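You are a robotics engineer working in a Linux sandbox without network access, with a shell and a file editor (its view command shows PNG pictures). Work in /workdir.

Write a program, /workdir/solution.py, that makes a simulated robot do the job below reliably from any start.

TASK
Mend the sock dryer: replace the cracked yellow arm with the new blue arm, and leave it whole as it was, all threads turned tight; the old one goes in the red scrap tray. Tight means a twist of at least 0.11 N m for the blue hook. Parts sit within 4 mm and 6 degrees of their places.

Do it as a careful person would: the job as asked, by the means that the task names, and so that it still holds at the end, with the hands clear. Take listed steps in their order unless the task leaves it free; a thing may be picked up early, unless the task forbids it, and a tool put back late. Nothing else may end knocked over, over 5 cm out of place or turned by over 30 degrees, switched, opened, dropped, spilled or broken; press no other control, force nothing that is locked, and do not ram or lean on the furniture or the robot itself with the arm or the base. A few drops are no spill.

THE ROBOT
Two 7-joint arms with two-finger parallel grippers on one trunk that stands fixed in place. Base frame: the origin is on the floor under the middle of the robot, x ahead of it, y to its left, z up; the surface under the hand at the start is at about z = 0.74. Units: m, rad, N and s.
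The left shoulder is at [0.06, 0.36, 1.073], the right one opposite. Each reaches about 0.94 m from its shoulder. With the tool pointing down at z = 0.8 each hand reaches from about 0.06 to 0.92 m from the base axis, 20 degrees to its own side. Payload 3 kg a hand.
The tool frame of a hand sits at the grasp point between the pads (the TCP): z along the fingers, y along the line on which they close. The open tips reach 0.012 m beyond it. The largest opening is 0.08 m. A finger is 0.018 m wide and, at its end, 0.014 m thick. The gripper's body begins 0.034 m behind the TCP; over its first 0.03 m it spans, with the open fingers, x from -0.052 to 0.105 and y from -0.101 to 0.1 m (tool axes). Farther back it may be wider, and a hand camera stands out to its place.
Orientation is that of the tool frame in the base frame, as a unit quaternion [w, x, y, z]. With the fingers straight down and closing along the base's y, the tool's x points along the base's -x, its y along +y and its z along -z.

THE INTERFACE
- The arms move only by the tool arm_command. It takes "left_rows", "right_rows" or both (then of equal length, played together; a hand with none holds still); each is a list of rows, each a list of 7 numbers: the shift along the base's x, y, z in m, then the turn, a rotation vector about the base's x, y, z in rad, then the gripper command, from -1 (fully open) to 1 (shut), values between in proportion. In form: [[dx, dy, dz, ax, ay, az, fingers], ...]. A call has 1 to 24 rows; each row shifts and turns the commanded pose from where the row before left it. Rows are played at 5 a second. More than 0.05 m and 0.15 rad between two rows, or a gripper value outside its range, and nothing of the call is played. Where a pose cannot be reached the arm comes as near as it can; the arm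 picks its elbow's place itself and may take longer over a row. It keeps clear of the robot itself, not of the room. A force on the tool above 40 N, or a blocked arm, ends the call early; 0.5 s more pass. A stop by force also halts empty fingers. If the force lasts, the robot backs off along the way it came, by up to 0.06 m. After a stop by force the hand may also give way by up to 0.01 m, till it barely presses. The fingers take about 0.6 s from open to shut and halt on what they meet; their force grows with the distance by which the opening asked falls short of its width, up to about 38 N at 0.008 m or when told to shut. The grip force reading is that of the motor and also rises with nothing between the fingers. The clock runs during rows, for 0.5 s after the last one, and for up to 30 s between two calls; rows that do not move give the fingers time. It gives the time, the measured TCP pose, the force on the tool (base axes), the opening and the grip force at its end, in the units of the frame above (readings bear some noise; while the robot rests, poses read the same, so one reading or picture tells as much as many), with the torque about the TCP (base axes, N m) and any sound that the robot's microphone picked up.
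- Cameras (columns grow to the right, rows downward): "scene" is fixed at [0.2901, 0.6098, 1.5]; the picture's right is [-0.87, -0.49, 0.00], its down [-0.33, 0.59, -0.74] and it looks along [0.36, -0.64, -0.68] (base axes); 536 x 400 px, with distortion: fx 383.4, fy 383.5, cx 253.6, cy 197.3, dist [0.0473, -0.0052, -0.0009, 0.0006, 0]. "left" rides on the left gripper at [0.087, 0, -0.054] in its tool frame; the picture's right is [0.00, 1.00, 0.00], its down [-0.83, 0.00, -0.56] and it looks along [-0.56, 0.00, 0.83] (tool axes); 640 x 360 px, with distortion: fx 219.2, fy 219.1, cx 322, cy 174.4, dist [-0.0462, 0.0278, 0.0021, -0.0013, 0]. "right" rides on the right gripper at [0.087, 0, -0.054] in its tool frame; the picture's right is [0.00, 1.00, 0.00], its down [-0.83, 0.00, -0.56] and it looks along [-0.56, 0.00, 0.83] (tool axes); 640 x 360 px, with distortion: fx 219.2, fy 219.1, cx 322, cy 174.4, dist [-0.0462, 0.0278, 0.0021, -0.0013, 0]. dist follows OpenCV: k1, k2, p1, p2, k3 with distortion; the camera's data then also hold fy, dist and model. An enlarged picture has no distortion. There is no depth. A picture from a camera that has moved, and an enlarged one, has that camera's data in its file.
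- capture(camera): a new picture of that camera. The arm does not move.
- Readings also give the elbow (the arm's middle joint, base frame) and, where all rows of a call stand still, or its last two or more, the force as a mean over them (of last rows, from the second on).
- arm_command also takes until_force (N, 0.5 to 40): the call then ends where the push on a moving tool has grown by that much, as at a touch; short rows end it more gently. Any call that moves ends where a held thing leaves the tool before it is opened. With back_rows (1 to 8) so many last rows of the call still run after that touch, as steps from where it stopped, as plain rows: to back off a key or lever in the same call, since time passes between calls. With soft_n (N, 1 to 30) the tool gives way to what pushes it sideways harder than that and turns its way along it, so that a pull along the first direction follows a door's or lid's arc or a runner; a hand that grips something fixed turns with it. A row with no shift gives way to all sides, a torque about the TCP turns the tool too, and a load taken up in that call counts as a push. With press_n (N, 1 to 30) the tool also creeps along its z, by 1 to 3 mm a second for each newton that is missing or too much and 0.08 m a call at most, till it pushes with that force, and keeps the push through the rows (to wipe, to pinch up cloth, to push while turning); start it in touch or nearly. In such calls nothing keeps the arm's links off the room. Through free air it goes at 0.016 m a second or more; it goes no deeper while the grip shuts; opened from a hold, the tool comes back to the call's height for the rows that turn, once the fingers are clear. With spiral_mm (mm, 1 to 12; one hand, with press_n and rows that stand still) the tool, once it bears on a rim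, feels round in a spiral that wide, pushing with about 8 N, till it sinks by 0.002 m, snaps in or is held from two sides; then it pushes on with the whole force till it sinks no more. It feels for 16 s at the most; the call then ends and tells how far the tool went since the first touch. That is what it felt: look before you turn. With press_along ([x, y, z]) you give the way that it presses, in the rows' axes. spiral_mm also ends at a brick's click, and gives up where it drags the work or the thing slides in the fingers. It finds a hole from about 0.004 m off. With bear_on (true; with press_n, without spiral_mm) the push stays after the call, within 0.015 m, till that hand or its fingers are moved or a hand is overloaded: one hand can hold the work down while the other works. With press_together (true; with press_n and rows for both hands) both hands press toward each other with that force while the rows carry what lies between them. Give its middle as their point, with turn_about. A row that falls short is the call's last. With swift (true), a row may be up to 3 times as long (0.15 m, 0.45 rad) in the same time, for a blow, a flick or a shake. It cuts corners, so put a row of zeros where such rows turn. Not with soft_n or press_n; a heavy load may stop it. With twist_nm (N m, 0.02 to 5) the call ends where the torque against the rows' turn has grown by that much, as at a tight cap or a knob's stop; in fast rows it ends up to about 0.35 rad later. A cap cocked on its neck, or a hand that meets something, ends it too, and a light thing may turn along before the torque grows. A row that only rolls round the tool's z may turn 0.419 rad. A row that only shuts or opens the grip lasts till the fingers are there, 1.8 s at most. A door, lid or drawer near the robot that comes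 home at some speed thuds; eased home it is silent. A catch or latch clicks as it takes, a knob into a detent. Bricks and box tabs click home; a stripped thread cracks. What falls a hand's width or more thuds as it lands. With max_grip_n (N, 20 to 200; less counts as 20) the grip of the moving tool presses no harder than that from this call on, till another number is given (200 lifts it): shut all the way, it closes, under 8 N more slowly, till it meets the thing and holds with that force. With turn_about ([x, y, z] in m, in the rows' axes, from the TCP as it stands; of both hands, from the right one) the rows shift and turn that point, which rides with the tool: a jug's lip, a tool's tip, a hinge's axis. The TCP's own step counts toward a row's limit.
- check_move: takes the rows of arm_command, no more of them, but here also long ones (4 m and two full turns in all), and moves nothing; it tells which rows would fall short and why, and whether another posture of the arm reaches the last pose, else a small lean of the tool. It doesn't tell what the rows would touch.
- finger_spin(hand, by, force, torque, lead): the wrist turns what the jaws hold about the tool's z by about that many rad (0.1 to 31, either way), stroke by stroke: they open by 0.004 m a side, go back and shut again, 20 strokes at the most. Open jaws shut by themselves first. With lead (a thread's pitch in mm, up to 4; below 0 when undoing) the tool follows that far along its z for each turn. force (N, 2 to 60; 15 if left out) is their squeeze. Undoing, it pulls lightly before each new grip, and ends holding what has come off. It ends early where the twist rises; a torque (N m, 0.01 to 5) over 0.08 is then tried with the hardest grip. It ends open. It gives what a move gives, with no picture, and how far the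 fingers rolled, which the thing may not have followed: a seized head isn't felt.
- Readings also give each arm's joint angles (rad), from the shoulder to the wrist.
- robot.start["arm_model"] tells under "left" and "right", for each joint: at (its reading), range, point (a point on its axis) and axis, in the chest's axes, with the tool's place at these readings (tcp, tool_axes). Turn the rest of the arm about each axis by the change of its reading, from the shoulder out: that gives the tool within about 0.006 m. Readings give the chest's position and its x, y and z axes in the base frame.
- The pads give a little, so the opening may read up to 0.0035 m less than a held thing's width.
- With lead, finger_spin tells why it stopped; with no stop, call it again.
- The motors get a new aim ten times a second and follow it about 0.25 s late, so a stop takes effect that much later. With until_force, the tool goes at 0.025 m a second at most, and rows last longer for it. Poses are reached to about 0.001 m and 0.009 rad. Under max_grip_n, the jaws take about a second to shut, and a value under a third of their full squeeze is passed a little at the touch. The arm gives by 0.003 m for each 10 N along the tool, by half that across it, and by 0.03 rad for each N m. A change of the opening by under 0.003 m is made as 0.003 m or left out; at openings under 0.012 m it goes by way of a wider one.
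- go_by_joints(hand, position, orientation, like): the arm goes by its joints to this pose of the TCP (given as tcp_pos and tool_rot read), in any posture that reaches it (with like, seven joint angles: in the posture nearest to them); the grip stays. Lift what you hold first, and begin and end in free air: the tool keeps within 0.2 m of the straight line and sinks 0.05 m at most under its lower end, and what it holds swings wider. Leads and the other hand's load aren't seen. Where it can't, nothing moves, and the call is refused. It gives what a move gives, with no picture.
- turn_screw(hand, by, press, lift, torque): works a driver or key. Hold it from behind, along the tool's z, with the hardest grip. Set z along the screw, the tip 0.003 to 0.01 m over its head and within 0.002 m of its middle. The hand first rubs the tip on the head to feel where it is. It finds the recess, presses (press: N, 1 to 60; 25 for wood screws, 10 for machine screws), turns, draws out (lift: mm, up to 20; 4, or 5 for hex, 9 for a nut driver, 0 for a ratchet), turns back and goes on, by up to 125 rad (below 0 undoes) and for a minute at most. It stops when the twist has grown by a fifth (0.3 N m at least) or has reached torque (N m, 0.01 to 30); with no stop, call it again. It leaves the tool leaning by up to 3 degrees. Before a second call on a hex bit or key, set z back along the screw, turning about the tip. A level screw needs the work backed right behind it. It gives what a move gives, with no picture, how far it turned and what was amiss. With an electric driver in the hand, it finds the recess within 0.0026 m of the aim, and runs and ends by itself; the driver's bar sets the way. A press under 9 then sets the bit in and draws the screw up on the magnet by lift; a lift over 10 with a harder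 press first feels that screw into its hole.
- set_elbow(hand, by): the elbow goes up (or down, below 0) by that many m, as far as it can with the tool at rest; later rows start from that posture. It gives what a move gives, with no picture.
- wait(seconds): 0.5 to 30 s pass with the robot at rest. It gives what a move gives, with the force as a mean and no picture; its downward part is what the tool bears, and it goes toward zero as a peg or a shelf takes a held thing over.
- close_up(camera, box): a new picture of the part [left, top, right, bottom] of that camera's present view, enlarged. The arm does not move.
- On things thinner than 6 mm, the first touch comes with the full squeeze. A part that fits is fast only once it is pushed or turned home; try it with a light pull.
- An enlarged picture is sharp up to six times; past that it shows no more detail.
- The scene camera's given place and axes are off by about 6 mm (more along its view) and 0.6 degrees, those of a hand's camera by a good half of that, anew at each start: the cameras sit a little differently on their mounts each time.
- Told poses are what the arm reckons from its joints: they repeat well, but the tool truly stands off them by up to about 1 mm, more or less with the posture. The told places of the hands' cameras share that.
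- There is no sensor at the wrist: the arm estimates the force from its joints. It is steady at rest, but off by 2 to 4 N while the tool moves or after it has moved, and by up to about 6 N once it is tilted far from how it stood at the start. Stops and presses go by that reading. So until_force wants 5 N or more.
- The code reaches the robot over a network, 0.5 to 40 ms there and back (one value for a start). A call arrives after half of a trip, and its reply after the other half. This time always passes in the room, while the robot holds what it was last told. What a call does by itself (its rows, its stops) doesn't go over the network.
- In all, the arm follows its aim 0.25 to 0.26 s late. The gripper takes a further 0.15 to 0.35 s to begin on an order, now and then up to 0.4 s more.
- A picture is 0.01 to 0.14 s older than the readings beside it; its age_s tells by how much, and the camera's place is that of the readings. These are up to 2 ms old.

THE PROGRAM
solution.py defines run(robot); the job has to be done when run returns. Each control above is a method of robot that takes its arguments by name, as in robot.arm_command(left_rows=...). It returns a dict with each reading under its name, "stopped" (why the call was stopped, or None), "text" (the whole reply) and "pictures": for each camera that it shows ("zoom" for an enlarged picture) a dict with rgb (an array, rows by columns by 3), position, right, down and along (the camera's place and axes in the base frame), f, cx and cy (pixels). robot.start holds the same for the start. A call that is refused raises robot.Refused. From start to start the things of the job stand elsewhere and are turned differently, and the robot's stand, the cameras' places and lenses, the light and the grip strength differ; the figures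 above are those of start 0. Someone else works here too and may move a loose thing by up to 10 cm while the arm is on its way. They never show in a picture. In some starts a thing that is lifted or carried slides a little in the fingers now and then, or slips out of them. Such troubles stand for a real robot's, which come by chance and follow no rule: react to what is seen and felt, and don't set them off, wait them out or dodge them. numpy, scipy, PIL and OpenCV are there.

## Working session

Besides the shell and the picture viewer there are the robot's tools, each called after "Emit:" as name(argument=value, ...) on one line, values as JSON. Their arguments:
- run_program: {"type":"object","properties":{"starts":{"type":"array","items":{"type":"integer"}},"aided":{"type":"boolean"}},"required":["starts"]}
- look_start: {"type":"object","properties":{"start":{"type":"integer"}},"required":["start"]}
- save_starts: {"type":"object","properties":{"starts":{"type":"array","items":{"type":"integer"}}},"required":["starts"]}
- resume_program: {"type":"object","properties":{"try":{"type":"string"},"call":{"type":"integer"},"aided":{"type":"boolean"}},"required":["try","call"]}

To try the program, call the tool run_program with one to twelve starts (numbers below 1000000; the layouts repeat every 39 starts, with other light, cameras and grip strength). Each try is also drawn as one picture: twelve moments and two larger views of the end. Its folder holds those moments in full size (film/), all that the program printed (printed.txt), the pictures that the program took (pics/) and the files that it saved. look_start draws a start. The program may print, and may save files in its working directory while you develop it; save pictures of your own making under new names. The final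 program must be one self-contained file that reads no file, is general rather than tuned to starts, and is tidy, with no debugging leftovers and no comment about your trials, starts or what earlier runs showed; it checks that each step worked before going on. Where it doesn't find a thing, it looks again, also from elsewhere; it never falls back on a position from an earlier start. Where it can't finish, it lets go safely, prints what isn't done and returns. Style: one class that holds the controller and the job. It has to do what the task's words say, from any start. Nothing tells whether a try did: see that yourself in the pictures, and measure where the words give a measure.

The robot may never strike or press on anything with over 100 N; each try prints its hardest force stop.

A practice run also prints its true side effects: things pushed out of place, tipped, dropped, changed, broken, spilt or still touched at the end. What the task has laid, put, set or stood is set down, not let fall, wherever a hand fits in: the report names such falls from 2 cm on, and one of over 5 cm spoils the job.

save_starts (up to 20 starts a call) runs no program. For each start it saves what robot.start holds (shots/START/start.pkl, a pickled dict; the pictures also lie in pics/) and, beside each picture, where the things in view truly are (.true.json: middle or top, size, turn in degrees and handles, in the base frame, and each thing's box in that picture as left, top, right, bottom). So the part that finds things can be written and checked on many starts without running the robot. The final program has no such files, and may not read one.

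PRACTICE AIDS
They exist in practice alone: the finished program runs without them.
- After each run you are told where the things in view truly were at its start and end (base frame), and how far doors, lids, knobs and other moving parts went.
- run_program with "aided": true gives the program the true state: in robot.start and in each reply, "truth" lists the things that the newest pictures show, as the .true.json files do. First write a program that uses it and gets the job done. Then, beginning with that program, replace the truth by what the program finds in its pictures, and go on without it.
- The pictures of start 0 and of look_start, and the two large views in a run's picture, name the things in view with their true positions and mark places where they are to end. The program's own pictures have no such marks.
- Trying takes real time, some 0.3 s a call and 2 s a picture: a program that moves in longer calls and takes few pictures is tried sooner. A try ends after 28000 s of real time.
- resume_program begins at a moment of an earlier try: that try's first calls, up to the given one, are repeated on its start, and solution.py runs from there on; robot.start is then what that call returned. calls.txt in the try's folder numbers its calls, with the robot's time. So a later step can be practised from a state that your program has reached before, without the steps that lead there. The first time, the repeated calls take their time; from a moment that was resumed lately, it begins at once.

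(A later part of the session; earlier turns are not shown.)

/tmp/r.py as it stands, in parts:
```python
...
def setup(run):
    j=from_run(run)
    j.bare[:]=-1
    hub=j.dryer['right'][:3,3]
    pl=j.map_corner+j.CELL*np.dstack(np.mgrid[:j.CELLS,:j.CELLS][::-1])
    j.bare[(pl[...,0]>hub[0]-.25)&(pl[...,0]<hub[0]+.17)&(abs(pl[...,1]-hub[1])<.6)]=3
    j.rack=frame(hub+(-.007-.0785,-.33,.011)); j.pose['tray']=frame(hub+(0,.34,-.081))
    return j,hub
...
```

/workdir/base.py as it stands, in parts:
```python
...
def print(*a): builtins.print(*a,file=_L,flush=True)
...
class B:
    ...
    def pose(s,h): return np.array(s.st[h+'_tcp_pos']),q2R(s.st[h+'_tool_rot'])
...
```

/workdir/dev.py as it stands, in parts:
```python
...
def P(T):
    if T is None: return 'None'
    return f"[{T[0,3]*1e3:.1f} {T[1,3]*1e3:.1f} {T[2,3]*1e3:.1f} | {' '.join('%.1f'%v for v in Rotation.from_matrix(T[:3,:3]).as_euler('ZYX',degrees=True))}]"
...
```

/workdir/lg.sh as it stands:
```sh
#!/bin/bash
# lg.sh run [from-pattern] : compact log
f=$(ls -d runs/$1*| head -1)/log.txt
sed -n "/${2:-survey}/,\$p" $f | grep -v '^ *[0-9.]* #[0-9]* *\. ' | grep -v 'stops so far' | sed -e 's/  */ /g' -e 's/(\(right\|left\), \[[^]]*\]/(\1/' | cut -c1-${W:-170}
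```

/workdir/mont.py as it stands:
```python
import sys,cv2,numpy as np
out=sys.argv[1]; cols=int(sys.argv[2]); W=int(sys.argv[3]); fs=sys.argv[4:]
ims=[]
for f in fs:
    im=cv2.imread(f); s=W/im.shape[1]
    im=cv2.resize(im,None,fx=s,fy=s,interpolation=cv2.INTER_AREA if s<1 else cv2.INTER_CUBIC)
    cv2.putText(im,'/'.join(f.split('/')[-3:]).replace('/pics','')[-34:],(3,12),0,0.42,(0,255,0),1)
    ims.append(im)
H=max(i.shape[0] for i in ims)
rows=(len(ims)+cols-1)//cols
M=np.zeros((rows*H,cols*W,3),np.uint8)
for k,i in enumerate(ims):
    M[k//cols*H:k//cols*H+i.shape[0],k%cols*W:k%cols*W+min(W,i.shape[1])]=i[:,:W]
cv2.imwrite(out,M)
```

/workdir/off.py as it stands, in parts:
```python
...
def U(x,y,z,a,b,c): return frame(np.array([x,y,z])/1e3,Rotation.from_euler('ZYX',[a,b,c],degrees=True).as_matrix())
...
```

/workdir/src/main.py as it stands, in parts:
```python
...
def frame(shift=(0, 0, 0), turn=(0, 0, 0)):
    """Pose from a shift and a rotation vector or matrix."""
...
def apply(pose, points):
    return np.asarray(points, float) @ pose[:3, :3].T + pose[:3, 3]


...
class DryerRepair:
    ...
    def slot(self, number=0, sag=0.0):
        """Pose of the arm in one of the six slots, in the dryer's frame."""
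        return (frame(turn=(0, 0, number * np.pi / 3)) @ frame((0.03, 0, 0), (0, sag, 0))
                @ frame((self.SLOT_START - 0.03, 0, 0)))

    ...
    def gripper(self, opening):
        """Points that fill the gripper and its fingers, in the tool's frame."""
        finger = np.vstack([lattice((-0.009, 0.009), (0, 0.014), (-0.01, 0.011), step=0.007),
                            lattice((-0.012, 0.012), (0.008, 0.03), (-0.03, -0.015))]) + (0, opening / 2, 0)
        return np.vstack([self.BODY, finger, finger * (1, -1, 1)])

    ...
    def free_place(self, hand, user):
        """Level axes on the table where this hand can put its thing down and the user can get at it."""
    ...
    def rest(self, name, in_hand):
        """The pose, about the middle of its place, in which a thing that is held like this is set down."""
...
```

```bash
cd /workdir && cat > /tmp/c.py <<'E'
import sys; sys.path.insert(0,'/tmp')
from r import *
j,hub=setup('035_start0')
j.pose['old arm']=frame(hub+(.07,.33,-.072),(0,0,np.pi))@frame(turn=(np.pi/2,0,0))
j.pose.pop('hook'); j.pose['lid']=frame((.584,-.16,.74)); j.pose['new arm']=j.dryer['right']@j.slot(0,j.ARM_SAG)
j.held['left']=('hook',inv(U(0,0,9,-90,55.6,0))); j.width['left']=.029
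print(P(j.free_place('left','right')))
E
./py /tmp/c.py 2>&1 | tail -3; ls runs/035_start0/pics | awk -F_ '$1>255 && $1<300' | grep png | tr '\n' ' '; W=170 ./lg.sh 035_start21 "rake_out" | grep -v "blue arm\|settle\|STOP" | head -34;  W=170 ./lg.sh 035_start15 "fit_lid" | grep -v "blue arm\|settle\|STOP" | head -8; W=170 ./lg.sh 035_start15 "DROP lid" | grep "hub lid\|recognise\|examine\|choose" | head -9
```

```text
    self.now = self.robot.arm_command(**{hand + "_rows": rows[first:first + 24]}, **options)
               ^^^^^^^^^^^^^^^^^^^^^^
AttributeError: 'R' object has no attribute 'arm_command'
259_zoom.png 271_zoom.png 276_zoom.png 277_zoom.png 281_zoom.png 285_left.png 289_left.png 292_left.png 295_left.png 298_left.png  353.5 #216 > rake_out(lid)
 353.5 #216 < choose_grip() = (left, ([110.0 7.0 -6.0 | 0.0 0.0 90.0], 0.0120)) 
 353.5 #216 < plan_stroke() = ([677.3 -281.9 818.0 | 105.0 0.0 0.0], [617.9 -341.3 818.0 | 105.0 0.0 0.0], [561.6 -191.7 739.3 | 143.3 -0.3 -0.2]) 
 353.5 #216 > locate(left, old arm)
 362.1 #219 < glance() = ([748.9 287.5 750.4 | 177.7 0.2 90.0], 0.7727) 
 362.1 #219 > fetch(old arm, f, right)
 362.1 #219 < choose_grip() = (left, ([110.0 7.0 -6.0 | 0.0 0.0 90.0], 0.0120)) 
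 362.1 #219 > pick_up(left, old arm, ([110.0 7.0 -6.0 | 0.0 0.0 90.0], 0.0120))
 366.7 #223 < examine() = ([750.6 288.7 749.7 | 178.1 0.4 90.1], 0.8225) 
 372.2 #228 < feel(left) = 0.0004 tcp [640.7 286.4 756.2 | -2.2 -0.3 0.1] F[-1.5, 0.8, 2.1] M[-0.1, -0.21, 0.28] op 0.034
 377.0 #231 < feel(left, 15) = 0.0011 tcp [640.3 286.2 770.4 | -2.2 -0.3 0.0] F[-1.8, 0.3, 0.7] M[0.11, -0.06, 0.01] op 0.0108
 377.0 #231 > hand_over(left, f)
 377.0 #232 TRUTH cracked yellow arm [0.671, 0.256, 0.763] 178.0 90
 377.0 #232 TRUTH red scrap tray [0.681, 0.291, 0.755] -90.0 0
 377.0 #232 < examine() = ([750.7 288.2 762.8 | 178.0 0.1 90.3], 0.7919) 
 377.0 #232 grip change(tool frame) [-0.8 -0.0 0.5 | -0.1 0.3 0.3] now [750.7 288.2 762.8 | 178.0 0.1 90.3]
 377.0 #232 < hand_over = False 
 377.0 #232 > put_aside(left, right)
 377.0 #232 < free_place() = [510.0 147.2 739.0 | 120.0 0.0 0.0] 
 382.3 #235 TRUTH cracked yellow arm [0.51, 0.146, 0.804] 120.0 90
 382.3 #235 < examine() = ([579.8 95.6 804.3 | 120.0 0.4 90.0], 0.7387) 
 382.3 #235 grip change(tool frame) [-0.6 0.1 0.1 | 0.0 -0.3 0.2] now [579.8 95.6 804.3 | 120.0 0.4 90.0]
 382.3 #236 > put_down(left)
 390.3 #240 < feel(left, 5) = 0.0089 tcp [518.0 189.3 752.7 | -60.3 -0.2 0.3] F[-0.9, 1.2, 0.7] M[-0.12, 0.06, -0.04] op 0.0108
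 393.1 #242 < let_go(left) = None tcp [518.4 189.9 802.3 | -60.3 0.2 0.4] F[-0.5, -0.1, -2.1] M[0.17, 0.06, 0.03] op 0.0267
 393.1 #242 > locate(right, old arm)
 400.8 #246 TRUTH cracked yellow arm [0.51, 0.148, 0.745] 120.0 90
 400.8 #246 < glance() = ([576.8 96.3 745.4 | 119.7 0.3 90.2], 0.7333) 
 400.8 #246 < choose_grip() = (left, ([144.0 7.0 -55.0 | 90.0 -90.0 0.0], 0.0090)) 
 404.7 #247 > pick_up(left, old arm, ([144.0 7.0 -55.0 | 90.0 -90.0 0.0], 0.0090))
 411.9 #251 TRUTH cracked yellow arm [0.526, 0.084, 0.745] 118.0 90
 411.9 #251 < examine() = ([575.5 94.6 744.9 | 119.4 0.3 90.2], 0.1211) 
 411.9 #251 ! pick_up RuntimeError('the old arm is not where it was')
 411.9 #251 ! fetch RuntimeError('the old arm is not where it was')
 350.6 #214 > fit_lid(lid)
 350.6 #214 > fetch(lid, f, right)
 350.6 #214 < choose_grip() = (right, ([-21.2 8.8 1.0 | 157.5 -28.6 0.0], 0.0740)) 
 350.6 #214 > pick_up(right, lid, ([-21.2 8.8 1.0 | 157.5 -28.6 0.0], 0.0740))
 356.9 #218 < examine() = ([636.2 -320.9 758.1 | 1.1 0.1 -179.9], 0.9833) 
 364.1 #225 < feel(right) = 0.0005 tcp [615.5 -330.5 757.2 | 23.5 -28.4 0.1] F[-0.4, 0.0, -0.9] M[0.13, -0.15, 0.04] op 0.0799
 368.5 #228 < feel(right, 15) = 0.0004 tcp [615.7 -330.4 772.5 | 23.5 -28.4 0.1] F[-0.2, 0.6, -1.9] M[0.07, -0.28, 0.04] op 0.0755
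 368.5 #228 > hand_over(right, f)
 227.5 #135 TRUTH hub lid [0.637, -0.321, 0.749] -119.0 180
 232.2 #139 < recognise() = ([637.0 -321.8 757.8 | 1.5 0.7 -179.6], 1.0000) 
 241.9 #143 < choose_grip() = (left, ([114.0 0.0 -7.0 | -0.0 0.0 180.0], 0.0100)) 
 252.0 #148 < examine() = ([665.2 -141.2 821.3 | 150.1 1.5 -0.1], 0.8466) 
 268.4 #157 < examine() = ([761.2 141.7 837.6 | -179.9 -24.1 -0.3], 0.9231) 
 293.7 #174 < choose_grip() = (right, ([77.0 0.0 -7.0 | -0.0 0.0 180.0], 0.0100)) 
 302.6 #178 < examine() = ([594.5 -480.1 831.9 | -0.0 -0.1 -0.1], 0.9392) 
 324.7 #192 < examine() = ([664.3 -141.1 881.3 | 149.9 -0.4 0.0], 0.9612) 
 332.6 #202 < examine() = ([664.7 -141.4 853.1 | 149.8 0.5 0.4], 0.9684) 
```

```bash
cd /workdir && W=170 ./lg.sh 035_start15 "hand_over" | grep -v "blue arm\|settle\|STOP" | head -16; ls runs/035_start15/pics | grep png | tail -32 | tr '\n' ' '; grep -n "close_up\|capture" runs/035_start15/calls.txt | awk -F: '$1>226 && $1<250' | tr '\n' ';'
```

```text
 368.5 #228 > hand_over(right, f)
 368.5 #229 TRUTH hub lid [0.637, -0.321, 0.764] -119.0 180
 368.5 #229 < examine() = ([636.5 -321.4 773.3 | 1.1 0.3 179.9], 0.2265) 
 368.5 #230 < examine() = ([636.5 -321.3 773.4 | 1.1 0.1 180.0], 0.2346) 
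 368.5 #230 grip change(tool frame) [0.0 0.0 -0.0 | -0.0 0.0 -0.0] now [636.7 -321.2 773.2 | 1.1 0.1 -179.9]
 378.5 #234 TRUTH hub lid [0.541, -0.008, 1.0] -149.0 62
 378.5 #234 < examine() = ([541.0 -23.0 997.8 | 163.5 66.8 72.5], 0.5773) 
 378.5 #234 grip change(tool frame) [2.7 0.2 -1.9 | 0.0 -7.4 -0.1] now [541.0 -23.0 997.8 | 163.5 66.8 72.5]
 381.7 #235 > pick_up(left, lid, ([0.0 0.0 19.5 | -135.0 0.0 -180.0], 0.0320))
 384.1 #238 < examine() = ([542.1 -22.7 997.5 | 163.3 66.8 72.4], 0.0899) 
 384.1 #238 ! pick_up RuntimeError('the lid is not where it was')
 384.1 #238 ! hand_over RuntimeError('the lid is not where it was')
 384.1 #238 ! fetch RuntimeError('the lid is not where it was')
 384.1 #238 ! fit_lid RuntimeError('the lid is not where it was')
 384.1 #238 > fit_lid(lid)
 384.1 #238 > fetch(lid, f, right)
226_zoom.png 228_zoom.png 236_zoom.png 246_right.png 247_zoom.png 249_right.png 253_zoom.png 265_zoom.png 266_zoom.png 271_zoom.png 275_zoom.png 277_zoom.png 279_zoom.png 283_zoom.png 285_zoom.png 288_zoom.png 292_zoom.png 294_zoom.png 296_zoom.png 300_zoom.png 302_zoom.png 304_zoom.png 309_zoom.png 311_zoom.png 313_zoom.png 317_zoom.png 319_zoom.png 321_zoom.png 325_zoom.png 331_zoom.png 332_zoom.png 333_right.png 229:229 368.5 s close_up;230:230 368.6 s close_up;234:234 378.5 s close_up;238:238 384.2 s close_up;240:240 387.4 s close_up;242:242 388.2 s close_up;246:246 393.6 s close_up;248:248 396.9 s close_up;
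```

```bash
cd /workdir && python mont.py m.png 3 430 runs/035_start15/pics/{265,271,275}_zoom.png runs/035_start0/pics/{271,276,281}_zoom.png runs/035_start15/pics/{277,283,292}_zoom.png
```

```text
(no output)
```

View /workdir/m.png

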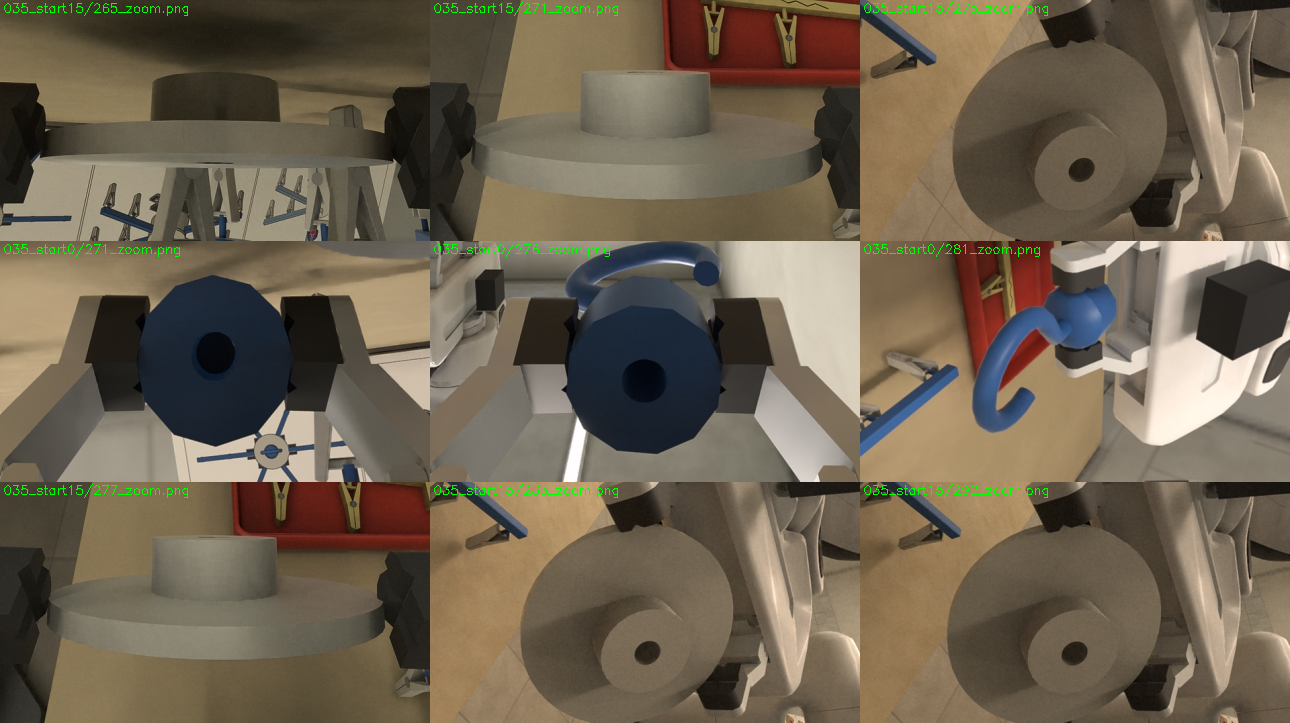

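```bash
cd /workdir && cat > /tmp/c.py <<'E'
import sys; sys.path.insert(0,'/tmp')
from r import *
j,hub=setup('035_start0')
j.pose['old arm']=frame(hub+(.07,.33,-.072),(0,0,np.pi))@frame(turn=(np.pi/2,0,0))
j.pose.pop('hook'); j.pose['lid']=frame((.584,-.16,.74)); j.pose['new arm']=j.dryer['right']@j.slot(0,j.ARM_SAG)
ih=inv(U(0,0,9,-90,55.6,0))
tool=j.rest('hook',ih)@inv(ih); print(P(tool@j.DOWN))
pts=apply(tool,j.gripper(.043)); print(pts[:,2].min(), j.gripper(.043)[pts[:,2].argmin()])
E
./py /tmp/c.py;  W=170 ./lg.sh 035_start21 "old arm is not" | grep -v "blue arm\|settle\|STOP" | sed -n 3,24p; grep -h -A12 "> hand_over" runs/033_start26/log.txt | grep "grip change\|pick_up\|examine" | cut -c1-150; grep -h -B14 "> hand_over" runs/033_start26/log.txt | grep choose
```

```text
[0.1 33.1 15.0 | -90.0 -34.4 0.0]
-0.013011896438761496 [ 0.108 -0.022 -0.04 ]
 411.9 #251 > locate(left, old arm)
 417.6 #254 < glance() = ([595.8 33.9 745.3 | 119.7 0.5 90.2], 0.5132) 
 417.6 #254 > locate(left, tray)
 419.2 #256 < glance() = ([675.2 290.6 742.0 | -0.1 0.2 0.1], 0.7477) 
 419.2 #256 < is_scrapped() = False 
 419.2 #256 > scrap(old arm)
 419.2 #256 > fetch(old arm, f, left)
 419.2 #256 < choose_grip() = (left, ([110.0 7.0 -6.0 | 0.0 0.0 90.0], 0.0120)) 
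 419.2 #256 > pick_up(left, old arm, ([110.0 7.0 -6.0 | 0.0 0.0 90.0], 0.0120))
 424.1 #260 < examine() = ([593.6 30.5 745.4 | 118.0 0.8 90.3], 0.8112) 
 430.1 #265 < feel(left) = 0.0021 tcp [536.6 125.9 752.8 | -61.8 -0.4 -0.3] F[0.0, 1.0, 0.4] M[-0.22, 0.14, 0.05] op 0.0337
 434.9 #268 < feel(left, 15) = 0.0006 tcp [536.4 125.4 767.5 | -61.8 -0.4 -0.4] F[-0.1, -0.1, -2.0] M[0.01, 0.03, 0.0] op 0.0108
 434.9 #268 < fetch = left 
 441.9 #272 TRUTH cracked yellow arm [0.674, 0.289, 0.801] 180.0 91
 441.9 #272 < examine() = ([749.8 323.9 781.2 | 179.8 -14.4 90.5], 0.8479) 
 441.9 #272 grip change(tool frame) [-1.8 -0.1 -0.2 | 0.2 14.3 0.2] now [749.8 323.9 781.2 | 179.8 -14.4 90.5]
 441.9 #273 TRUTH cracked yellow arm [0.673, 0.289, 0.801] 180.0 91
 441.9 #273 < glance() = ([675.8 291.5 742.3 | 0.0 0.4 -0.2], 0.7857) 
 441.9 #273 > put_down(left)
 448.3 #277 < feel(left, 5) = 0.0094 tcp [641.4 319.2 758.1 | -0.0 -14.1 0.2] F[-0.8, 0.8, 0.0] M[-0.03, 0.09, 0.11] op 0.0108
 451.4 #279 < let_go(left) = None tcp [629.6 319.6 806.7 | 0.1 -13.7 -0.1] F[0.8, -0.4, 0.2] M[0.15, 0.12, 0.15] op 0.0267
 451.4 #279 > locate(left, old arm)
 450.7 #287        < examine() = ([808.8 -378.9 771.1 | 31.6 0.8 99.8], 0.6771) 
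 450.7 #287        grip change(tool frame) [-0.3 -0.0 -0.2 | -0.4 -0.0 0.4] now [808.8 -378.9 771.1 | 31.6 0.8 99.8]
 459.4 #291        < examine() = ([529.4 -53.0 945.5 | 177.7 2.1 46.3], 0.8894) 
 459.4 #291        grip change(tool frame) [0.1 -0.1 -0.3 | 0.3 1.4 2.8] now [529.4 -53.0 945.5 | 177.7 2.1 46.3]
 461.7 #292        > pick_up(left, hook, ([-11.0 0.0 75.0 | -0.0 0.0 180.0], 0.0080))
 464.2 #295          < examine() = ([530.0 -54.4 945.2 | 177.8 2.2 46.2], 0.7372) 
 436.6 #277      < choose_grip() = (right, ([0.0 4.0 9.0 | -90.0 90.0 0.0], 0.0300)) 
```

```bash
cd /workdir && awk '$1>452' runs/035_start21/log.txt | sed 's/  */ /g' | grep -v "blue arm\|settle\|STOP\|glance\|> locate\|TRUTH\|< fetch\|feel\|> scrap\|! scrap\|! put_aside\|> fetch\|grip change" | cut -c1-165 | head -60
```

```text
 454.6 #283 < is_scrapped() = True 
 460.6 #286 < choose_grip() = None 
 460.6 #286 > rake_out(lid)
 460.6 #286 < choose_grip() = (left, ([144.0 7.0 -55.0 | 90.0 -90.0 0.0], 0.0090)) 
 460.6 #286 < plan_stroke() = ([677.3 -281.9 818.0 | 105.0 0.0 0.0], [617.9 -341.3 818.0 | 105.0 0.0 0.0], [561.3 -192.0 739.3 | 146.0 -0.4 -0.3]) 
 470.3 #289 < choose_grip() = (left, ([144.0 7.0 -55.0 | 90.0 -90.0 0.0], 0.0090)) 
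 470.3 #289 > pick_up(left, old arm, ([144.0 7.0 -55.0 | 90.0 -90.0 0.0], 0.0090))
 477.4 #293 < examine() = ([752.6 325.5 750.7 | -179.7 0.6 89.9], 0.5381) 
 485.3 #298 > hand_over(left, f)
 485.3 #299 < examine() = ([753.3 325.6 764.3 | -179.5 0.5 90.2], 0.6642) 
 494.8 #303 < examine() = ([462.6 -2.0 1005.5 | -0.1 0.3 27.9], 0.7407) 
 499.6 #304 > pick_up(right, old arm, ([77.0 0.0 -7.0 | -0.0 0.0 180.0], 0.0100))
 501.9 #307 < examine() = ([461.3 -2.4 1005.2 | 0.5 0.1 27.7], 0.8814) 
 514.9 #318 < let_go(left) = None tcp [607.5 74.9 984.4 | 89.3 62.2 -0.4] F[-2.0, 1.1, -1.2] M[-0.28, -0.15, 0.33] op 0.0279
 515.8 #319 < hand_over = True 
 518.4 #320 > draw_rake(right, lid)
 518.4 #320 < plan_stroke() = ([667.3 -281.9 818.0 | 105.0 0.0 0.0], [640.9 -345.6 818.0 | 105.0 0.0 0.0], [582.8 -202.8 739.3 | 139.5 -0.4 -0.3]) 
 532.4 #324 < examine() = ([666.9 -281.7 918.2 | 104.9 -0.3 0.0], 0.9123) 
 552.1 #333 < draw_rake = True 
 564.6 #342 > hunt(right, lid, [ 0.5828 -0.2028 0.7483])
 575.5 #351 < recognise() = ([891.1 -185.8 759.6 | 0.8 0.1 180.0], 0.2778) 
 575.5 #351 < hunt = ([891.1 -185.8 759.6 | 0.8 0.1 180.0], 0.2778) 
 575.5 #351 > hunt(right, lid, [ 0.5799 -0.0496 0.82 ])
 594.5 #361 < recognise() = ([584.0 -185.6 751.7 | -2.5 0.0 0.4], 0.6625) 
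 594.5 #361 < hunt = ([584.0 -185.6 751.7 | -2.5 0.0 0.4], 0.6625) 
 594.5 #361 < choose_grip() = None 
 594.5 #361 > draw_rake(right, lid)
 594.5 #361 < plan_stroke() = ([640.0 -326.8 818.0 | 90.0 0.0 0.0], [526.0 -326.8 818.0 | 90.0 0.0 0.0], [486.0 -200.5 751.7 | 157.8 -0.2 -0.3]) 
 609.3 #365 < examine() = ([640.4 -325.8 917.7 | 89.9 -0.8 -0.1], 0.8142) 
 633.0 #377 < draw_rake = True 
 646.0 #386 > hunt(right, lid, [ 0.4861 -0.2005 0.7607])
 656.7 #395 < recognise() = ([519.1 -202.7 740.2 | 0.7 0.1 -0.0], 0.4044) 
 656.7 #395 < hunt = ([519.1 -202.7 740.2 | 0.7 0.1 -0.0], 0.4044) 
 656.7 #395 > hunt(right, lid, [ 0.5799 -0.0496 0.82 ])
 676.0 #405 < recognise() = ([519.1 -201.4 738.2 | 1.0 0.2 0.1], 0.5595) 
 676.0 #405 < hunt = ([519.1 -201.4 738.2 | 1.0 0.2 0.1], 0.5595) 
 676.0 #405 < choose_grip() = (right, ([0.0 0.0 19.5 | 90.0 0.0 180.0], 0.0320)) 
 676.0 #405 > hand_over(right, f)
 676.0 #406 < examine() = ([572.3 -102.2 1012.2 | -97.1 -2.4 -0.2], 0.9204) 
 676.0 #406 < hand_over = False 
 676.0 #406 > put_aside(right, left)
 693.8 #415 ! free_place RuntimeError('there is no free place on the table')
 693.8 #415 ! fetch RuntimeError('there is no free place on the table')
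 693.8 #415 > hand_over(right, f)
 693.8 #416 < examine() = ([557.3 -32.7 1072.5 | 172.3 -2.4 -0.2], 0.9558) 
 693.8 #416 < hand_over = False 
 693.8 #416 > put_aside(right, left)
 707.8 #425 ! free_place RuntimeError('there is no free place on the table')
 707.8 #425 ! fetch RuntimeError('there is no free place on the table')
 707.8 #425 > hand_over(right, f)
 707.8 #426 < examine() = ([558.0 -33.6 1071.9 | 172.0 -2.8 0.1], 0.9820) 
 707.8 #426 < hand_over = False 
 707.8 #426 > put_aside(right, left)
 721.9 #435 ! free_place RuntimeError('there is no free place on the table')
 721.9 #435 ! fetch RuntimeError('there is no free place on the table')
 721.9 #435 > hand_over(right, f)
 721.9 #436 < examine() = ([558.1 -33.2 1071.4 | 172.1 -2.9 0.1], 0.9459) 
 721.9 #436 < hand_over = False 
 721.9 #436 > put_aside(right, left)
 736.1 #445 ! free_place RuntimeError('there is no free place on the table')
```

```bash
cd /workdir && wc -l src/main.py && sed -n 1,420p src/main.py
```

```text
1769 src/main.py
"""Mend the sock dryer: swap the cracked yellow arm for the new blue one.

The hook is unscrewed, the hub lid lifted off, the old arm laid in the scrap tray, the new
arm let into its slot, and lid and hook are put back and tightened.  All parts are found by
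fitting the outlines of simple solid models to the hand cameras' pictures.
Poses are 4 x 4 matrices; lengths are in m, angles in rad.
"""
import cv2
import numpy as np
from numpy.linalg import inv, norm
from scipy import ndimage
from scipy.spatial import ConvexHull, cKDTree
from scipy.spatial.transform import Rotation


def frame(shift=(0, 0, 0), turn=(0, 0, 0)):
    """Pose from a shift and a rotation vector or matrix."""
    turn = np.asarray(turn, float)
    pose = np.eye(4)
    pose[:3, :3] = turn if turn.ndim == 2 else cv2.Rodrigues(turn)[0]
    pose[:3, 3] = shift
    return pose


def apply(pose, points):
    return np.asarray(points, float) @ pose[:3, :3].T + pose[:3, 3]


def rotvec(pose):
    return Rotation.from_matrix(pose[:3, :3]).as_rotvec()


def heading(pose):
    """The part of a pose's rotation that is a turn about the vertical."""
    _, _, z, w = Rotation.from_matrix(pose[:3, :3]).as_quat()
    return wrap(2 * np.arctan2(z, w))


def tilt(pose):
    return np.arccos(np.clip(pose[2, 2], -1, 1))


def wrap(angle, period=2 * np.pi):
    return (angle + period / 2) % period - period / 2


def raised(pose, by):
    return frame((0, 0, by)) @ pose


def withdrawn(tool, by):
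    return tool @ frame((0, 0, -by))


def middle_of(pieces):
    corners = np.vstack(pieces)
    return (corners.min(0) + corners.max(0)) / 2


def lattice(*spans, step=0.01):
    """Points that fill a box."""
    axes = [np.linspace(a, b, int(np.ceil(abs(b - a) / step)) + 1) for a, b in spans]
    return np.stack(np.meshgrid(*axes, indexing="ij"), -1).reshape(-1, len(spans))


def filling(pieces):
    """Points that fill convex pieces evenly."""
    corners = np.vstack(pieces)
    points = lattice(*zip(corners.min(0), corners.max(0)), step=0.002)
    inside = [(np.c_[points, np.ones(len(points))] @ ConvexHull(piece).equations.T).max(1) < 0.001 for piece in pieces]
    return points[np.any(inside, axis=0)]


def box(xs, ys, zs, bevel=0.0):
    """Corner points of a box, with rounded edges if a bevel is given."""
    cuts = [(0, 1, 1), (1, 0, 1), (1, 1, 0), (.3, .3, 1), (.3, 1, .3), (1, .3, .3)]
    cuts = bevel * np.array(cuts if bevel else cuts[:1])
    return np.vstack([np.array([x, y, z]) + cuts * (i, j, k)
                      for i, x in zip((1, -1), sorted(xs))
                      for j, y in zip((1, -1), sorted(ys))
                      for k, z in zip((1, -1), sorted(zs))])


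def lathe(profile, sides=36):
    """Corner points of a solid of revolution about z; profile holds (radius, z) pairs."""
    a = np.arange(sides) * 2 * np.pi / sides
    return np.vstack([np.c_[r * np.cos(a), r * np.sin(a), np.full(sides, z)] for r, z in profile])


def wire(path, radius):
    """Convex pieces of a round wire along a path in the x-z plane."""
    path = np.array(path)
    ways = np.gradient(path, axis=0)
    ways /= norm(ways, axis=1)[:, None]
    c, s = radius * np.cos(np.arange(12) * np.pi / 6), radius * np.sin(np.arange(12) * np.pi / 6)
    rings = [np.c_[x - c * dz, s, z + c * dx] for (x, z), (dx, dz) in zip(path, ways)]
    return [np.vstack(rings[i:i + 2]) for i in range(len(rings) - 1)]


class DryerRepair:
    """Robot control, vision and the job."""

    SIDE = {"left": 1, "right": -1}
    DOWN = np.diag([-1.0, 1.0, -1.0, 1.0])
    REACH = 0.795                    # from the shoulder, with the fingers pointing down
    CLEARANCE = 0.025                # between a carried thing and what it passes over
    PLAY = 0.022                     # the fingers come to a thing opened this much wider than it is
    # The gripper without its fingers, in the tool's frame: slab, box on its back, camera, wrist.
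    BODY = np.vstack([lattice((-0.03, 0.03), (-0.104, 0.104), (-0.1, -0.03)),
                      lattice((-0.054, -0.04), (-0.05, 0.05), (-0.1, -0.036)),
                      lattice((0.04, 0.108), (-0.022, 0.022), (-0.08, -0.04)),
                      lattice((-0.055, 0.055), (-0.08, 0.08), (-0.14, -0.11))])
    TABLE_COLOUR = np.array([136.0, 120.0, 91.0])
    CELL, CELLS = 0.005, 321         # maps of the table are centred on the dryer

    # The dryer's frame: middle of the hub's top, x along the slot to be mended.
    HUB_HEIGHT, STAR_RADIUS, SLOT_START, ARM_SAG = 0.081, 0.173, 0.016, 0.025
    HUB = lathe([(0.039, -0.05), (0.039, 0.0)], 16)
    STUD = lathe([(0.004, 0.0), (0.004, 0.033)], 8)
    PITCH = 0.00125
    # An arm's frame: top of the bar's inner end, x along the bar.
    BAR = box((0, 0.157), (-0.005, 0.005), (-0.0118, 0), 0.0014)
    TENON = box((0, 0.012), (-0.0048, 0.0048), (-0.038, -0.01), 0.001)
    PEGS = [np.vstack([box((x - half, x + half), (-0.005, 0.005), (z, z)) for half, z in ends])
            for x in (0.0795, 0.144)
            for ends in (((0.0098, -0.021), (0.0048, -0.046)), ((0.0048, -0.046), (0.0035, -0.069)))]
    RACK_HEIGHT = 0.092
    RACK = [box((-0.01, 0.024), (-0.014, 0.014), (-0.092, -0.013)),
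            box((0.104, 0.116), (-0.01, 0.01), (-0.092, -0.013)),
            box((-0.012, 0.125), (-0.015, 0.015), (-0.092, -0.085))]
    # Lid, hook and tray have their frames in the middle of their undersides.
    LID_HEIGHT = 0.018
    LID = [lathe([(0.04, 0), (0.04, 0.005)]), lathe([(0.016, 0.005), (0.016, 0.018)], 16)]
    HOOK = [lathe([(0.015, 0), (0.015, 0.016), (0.0127, 0.0195), (0.006, 0.0223)], 12)] + wire(
        [(0, 0.02), (0, 0.032)] + [(0.021 * np.cos(a), 0.0593 + 0.021 * np.sin(a))
                                   for a in np.radians(np.linspace(-128, -385, 15))], 0.0039)
    TUB = np.vstack([box((-0.102, 0.102), (-0.063, 0.063), (0, 0.004)),
                     box((-0.1115, 0.1115), (-0.067, 0.067), (0.025, 0.028)),
                     box((-0.1055, 0.1055), (-0.073, 0.073), (0.025, 0.028))])
    TRAY = [TUB[:8], TUB[TUB[:, 0] > 0], TUB[TUB[:, 0] < 0], TUB[TUB[:, 1] > 0], TUB[TUB[:, 1] < 0]]
    TRAY_FLOOR = 0.004

    # name: (colour, pieces of that colour, other pieces)
    THINGS = {"hook": ("blue", HOOK, []),
              "lid": ("grey", LID, []),
              "old arm": ("yellow", [BAR, TENON] + PEGS, []),
              "new arm": ("blue", [BAR, TENON], PEGS),
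              "tray": ("red", TRAY, [])}
    # Parts that can serve as a rake: (lowest point, its radius)
    RAKES = {"hook": ((0, 0, 0), 0.015), "old arm": ((0.144, 0, -0.069), 0.005)}

    def __init__(self, robot):
        self.robot = robot
        self.now = robot.start
        self.table = 0.74
        self.jaws = dict.fromkeys(self.SIDE, -1.0)
        self.chest = frame(robot.start["chest position"], np.transpose(robot.start["chest axes"]))
        self.shoulder, self.roll_range, self.told_mount, self.mount, self.gain = {}, {}, {}, {}, {}
        for hand in self.SIDE:
            model = robot.start["arm_model"][hand]
            self.shoulder[hand] = apply(self.chest, model["point"][0])
            self.roll_range[hand] = np.sort(self.SIDE[hand] * np.array(model["range"][-1]))
            picture = robot.start["pictures"][hand]
            self.told_mount[hand] = inv(self.tool(hand)) @ self.told_camera(picture)
            self.mount[hand] = self.told_mount[hand]
            self.gain[hand] = self.white_balance(picture)
        self.dryer = {}              # hand: the dryer's pose as that hand sees it
        self.pose = {}               # name: last known pose of a thing that is not in a hand
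        self.held = {}               # hand: (name, pose of the thing in the tool's frame)
        self.width = {}              # hand: its opening when it took what it holds
        self.lost = set()            # names of things that have fallen and not been seen since
        self.rack = None
        self.map_corner = None
        self.bare = np.zeros((self.CELLS,) * 2)    # votes for each cell's being bare table
        self.hook_seat = None        # the tight hook's pose in the dryer's frame
        self.thread = 0.0            # how far the hook had to be turned to come off
        self.undone = 0.0            # how far it now is from tight
        self.tight = True

    # ------------------------------------------------------------------ moving

    def tool(self, hand):
        w, x, y, z = self.now[hand + "_tool_rot"]
        return frame(self.now[hand + "_tcp_pos"], Rotation.from_quat([x, y, z, w]).as_matrix())

    def opening(self, hand):
        return self.now[hand + "_opening"]

    def pointing_down(self, place, yaw):
        """Tool pose with the fingers down and the camera looking along yaw."""
        return frame(place, (0, 0, yaw)) @ self.DOWN

    def azimuth(self, hand, place):
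        dx, dy = place[:2] - self.shoulder[hand][:2]
        return np.arctan2(dy, dx)

    def stretch(self, hand, pose):
        """How far out the wrist is at this tool pose."""
        return norm(apply(pose, (0, 0, -0.1))[:2] - self.shoulder[hand][:2])

    def roll(self, hand, pose):
        """How far the wrist is turned from the middle of its range at this tool pose."""
        middle = self.azimuth(hand, pose[:3, 3]) + self.roll_range[hand].mean()
        return wrap(heading(pose @ self.DOWN) - middle)

    def posture(self, hand, pose):
        """Joint angles, elbow on top and well inside their ranges, for this tool pose; or None."""
        if not 0.2 < self.stretch(hand, pose) < self.REACH + 0.04:
            return None
        model, side = self.robot.start["arm_model"][hand], self.SIDE[hand]
        points, axes, limits = (np.array(model[key]) for key in ("point", "axis", "range"))
        goal, end = inv(self.chest) @ pose, frame(model["tcp"], np.transpose(model["tool_axes"]))
        angles = np.array([-side * self.azimuth(hand, pose[:3, 3]), 0.4, 0, 1.8, 0, 1.0,
                           side * (self.roll(hand, pose) + self.roll_range[hand].mean())])
        for _ in range(20):
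            link, joints = np.eye(4), []
            for point, axis, turn in zip(points, axes, angles - model["at"]):
                joints.append((apply(link, point), link[:3, :3] @ axis))
                link = link @ frame(point, axis * turn) @ frame(-point)
            tool = link @ end
            miss = np.r_[goal[:3, 3] - tool[:3, 3], 0.2 * rotvec(goal @ inv(tool))]
            if norm(miss) < 0.001:
                angles[6] = limits[6].mean() + wrap(angles[6] - limits[6].mean())
                inside = (angles > limits[:, 0] + 0.15) & (angles < limits[:, 1] - 0.15)
                return angles if inside.all() and angles[3] > 0.6 else None
            hinges, ways = np.swapaxes(joints, 0, 1)
            slopes = np.c_[np.cross(ways, tool[:3, 3] - hinges), 0.2 * ways]
            slopes[2] = 0
            angles += np.clip(slopes @ np.linalg.solve(slopes.T @ slopes + 1e-4 * np.eye(6), miss), -0.5, 0.5)
        return None

    def can_reach(self, hand, *poses):
        return all(self.posture(hand, pose) is not None for pose in poses)

    def play(self, hand, steps, **options):
        """Play rows of (shift, turn) with the present grip; returns why they stopped, if they did."""
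        rows = [[*map(float, step), self.jaws[hand]] for step in steps]
        for first in range(0, len(rows), 24):
            self.now = self.robot.arm_command(**{hand + "_rows": rows[first:first + 24]}, **options)
            if self.now["stopped"]:
                break
        return self.now["stopped"]

    def follow(self, hand, poses, **options):
        poses = [self.tool(hand)] + list(poses)
        return self.play(hand, [np.r_[b[:3, 3] - a[:3, 3], rotvec(b @ inv(a))]
                                for a, b in zip(poses, poses[1:])], **options)

    def line(self, hand, start, goal, step):
        """Poses on a straight line that turn the wrist the way its range allows."""
        ends = [pose @ self.DOWN for pose in (start, goal)]
        yaws = [heading(end) for end in ends]
        leans = [rotvec(frame(turn=(0, 0, -yaw)) @ end) for yaw, end in zip(yaws, ends)]
        turn = wrap(yaws[1] - yaws[0])
        if abs(turn) > 0.3:
            turn += 2 * np.pi * round((self.roll(hand, goal) - self.roll(hand, start) - turn) / (2 * np.pi))
        shift = goal[:3, 3] - start[:3, 3]
        rows = max(norm(shift) / step, (abs(turn) + norm(leans[1] - leans[0])) / 0.13)
        pace = np.ones(max(1, int(np.ceil(rows))))
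        if rows > 2:
            pace = np.r_[0.5, pace, 0.5]
        return [frame(start[:3, 3] + t * shift, (0, 0, yaws[0] + t * turn))
                @ frame(turn=leans[0] + t * (leans[1] - leans[0])) @ self.DOWN
                for t in np.cumsum(pace) / pace.sum()]

    def go(self, hand, goal, step=0.04, **options):
        return self.follow(hand, self.line(hand, self.tool(hand), goal, step), **options)

    def move(self, hand, goal, step=0.04, tolerance=0.006):
        """Move through free air; anything that stops the arm is a fault."""
        for _ in range(3):
            self.go(hand, goal, step)
            self.check_move(hand)
            if norm(self.tool(hand)[:3, 3] - goal[:3, 3]) < tolerance:
                return
        raise RuntimeError(f"the {hand} hand cannot reach {goal[:3, 3].round(3)}")

    def settle(self, hand, goal, point=(0, 0, 0)):
        """Move, then correct until the given point of the tool is right to a fraction of a mm."""
        self.move(hand, goal)
        for _ in range(5):
            tool = self.tool(hand)
            turn = rotvec(goal @ inv(tool))
            miss = apply(goal, point) - apply(tool, point)
            if norm(miss) < 0.0004 and norm(turn) < 0.01:
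                break
            self.play(hand, [0.6 * np.r_[goal[:3, 3] - tool[:3, 3], turn] if norm(turn) >= 0.01
                             else 0.6 * np.r_[miss, 0, 0, 0]])

    def swing(self, hand, goal):
        """Cross over by the joints, so that the arm's posture cannot drift; False if that cannot be done."""
        posture = self.posture(hand, goal)
        if posture is None:
            return False
        x, y, z, w = Rotation.from_matrix(goal[:3, :3]).as_quat().tolist()
        try:
            self.now = self.robot.go_by_joints(hand=hand, position=goal[:3, 3].tolist(),
                                               orientation=[w, x, y, z], like=posture.tolist())
        except self.robot.Refused:
            return False
        self.check_move(hand)
        return True

    def above(self, hand, pose, height):
        """The pose brought up to this height over the table, and drawn in if it is then out of reach."""
        pose = raised(pose, max(0.0, self.table + height - pose[2, 3]))
        inward = frame(turn=(0, 0, self.azimuth(hand, pose[:3, 3])))[:3, 0] * -0.012
        choices = (frame(k * inward) @ pose for k in range(6))
        return next((choice for choice in choices if self.can_reach(hand, choice)), pose)

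    def travel(self, hand, goal):
        """Rise to a height that clears everything, cross over and come down to the goal."""
        if hand in self.held:
            return self.carry(hand, goal)
        start = self.tool(hand)
        way, turn = norm(goal[:2, 3] - start[:2, 3]), norm(rotvec(goal @ inv(start)))
        far = (way > 0.15 or turn > 1.5 or abs(self.roll(hand, goal) - self.roll(hand, start)) > 1.5
               or abs(self.now[hand + "_joint angles"][2]) > 0.7)
        height = 0.25 if far else 0.21
        if way > 0.01 or turn > 0.1:
            if start[2, 3] < self.table + height - 0.005:
                self.move(hand, self.above(hand, start, height), tolerance=0.03)
            over = self.above(hand, goal, height)
            if not (far and self.swing(hand, over)):
                self.move(hand, over, tolerance=0.03)
        if norm(self.tool(hand) - goal) > 0.02 or norm(self.tool(hand)[:3, 3] - goal[:3, 3]) > 0.003:
            self.move(hand, goal)

    def carry(self, hand, goal):
        """Bring the held thing to the goal at an easy pace, no higher than is needed to clear what lies between."""
        name, in_hand = self.held[hand]
        points = np.vstack([self.gripper(self.width[hand]), apply(in_hand, filling(self.pieces(name)))])
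        relief = cv2.dilate(self.relief(hand, doubt=0.1), np.ones((7, 7)))
        path = [self.tool(hand)] + self.line(hand, self.tool(hand), goal, 0.016)
        needs = np.array([(self.sample(relief, self.cells(placed)) - placed[:, 2]).max() + self.CLEARANCE
                          for placed in (apply(pose, points) for pose in path)])
        rows = np.arange(len(path))
        lifts = np.maximum((needs - 0.014 * np.abs(rows[:, None] - rows)).max(1), 0)
        path = [raised(pose, lift) for pose, lift in zip(path, lifts)]
        if len(path) > 2:
            self.follow(hand, self.line(hand, self.tool(hand), path[0], 0.02) + path)
            self.check_move(hand)
        self.move(hand, goal, 0.02)

    def feel(self, hand, goal, force=8, step=0.004):
        """Go slowly toward the goal until something bears; returns the distance left."""
        left = np.inf
        for _ in range(3):
            stopped = self.go(hand, goal, step, until_force=force)
            self.check_grip(hand)
            before, left = left, norm(self.tool(hand)[:3, 3] - goal[:3, 3])
            if not stopped or before - left < 0.0007:
                break
        return left

    def set_opening(self, hand, width):
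        self.jaws[hand] = float(np.clip(1 - width / 0.04, -1, 1))
        self.play(hand, [np.zeros(6)] * 3)

    def check_grip(self, hand):
        """Raise an error if the thing that the hand should hold has left it."""
        if hand in self.held and self.opening(hand) < 0.5 * self.width[hand]:
            name = self.forget(hand)
            self.lost.add(name)
            raise RuntimeError(f"the {name} slipped out of the {hand} hand")

    def check_move(self, hand):
        self.check_grip(hand)
        if self.now["stopped"]:
            raise RuntimeError(f"the {hand} arm was stopped: {self.now['stopped']}")

    def holder(self, name):
        return next((hand for hand in self.held if self.held[hand][0] == name), None)

    def forget(self, hand):
        """Note that the hand no longer holds its thing; returns the thing's name."""
        name, in_hand = self.held.pop(hand)
        if not self.holder(name):
            self.pose[name] = self.tool(hand) @ in_hand
        return name

    def park(self, hand):
        home = self.pointing_down(np.r_[self.shoulder[hand][:2] + (0.27, 0), self.table + 0.33], 0)
        if norm(self.tool(hand) - home) > 0.03:
            self.travel(hand, home)

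    def work_with(self, hand):
        """Take the other hand out of this one's way."""
        self.park(self.other(hand))

    def other(self, hand):
        return "left" if hand == "right" else "right"

    # ------------------------------------------------------------------ pictures

    @staticmethod
    def told_camera(picture):
        axes = np.array([picture["right"], picture["down"], picture["along"]]).T
        return frame(picture["position"], Rotation.from_matrix(axes).as_matrix())

    def white_balance(self, picture):
        """Colour gains that give the table top, which fills the middle of the view, its usual colour."""
        rows, columns = picture["rgb"].shape[:2]
        patch = cv2.blur(picture["rgb"].astype(np.float32), (5, 5))
        patch = patch[rows // 5:3 * rows // 5, columns // 3:2 * columns // 3].reshape(-1, 3) + 1
        hue = np.log(patch[:, [0, 2]] / patch[:, 1:2])
        trials = hue[::97]
        alike = norm(hue[None, ::7] - trials[:, None], axis=2) < 0.05
        usual = trials[alike.sum(1).argmax()]
        return self.TABLE_COLOUR / np.median(patch[norm(hue - usual, axis=1) < 0.08], axis=0)

    def view(self, hand, picture):
        """A picture without distortion or colour cast, with the tool's pose when it was taken."""
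        rgb, f = picture["rgb"], picture["f"]
        seen = np.ones(rgb.shape[:2], np.uint8)
        if "dist" in picture:
            lens = [np.array([[f, 0, picture["cx"]], [0, fy, picture["cy"]], [0, 0, 1]])
                    for fy in (picture["fy"], f)]
            maps = cv2.initUndistortRectifyMap(lens[0], np.array(picture["dist"]), None, lens[1],
                                               seen.shape[::-1], cv2.CV_32FC1)
```

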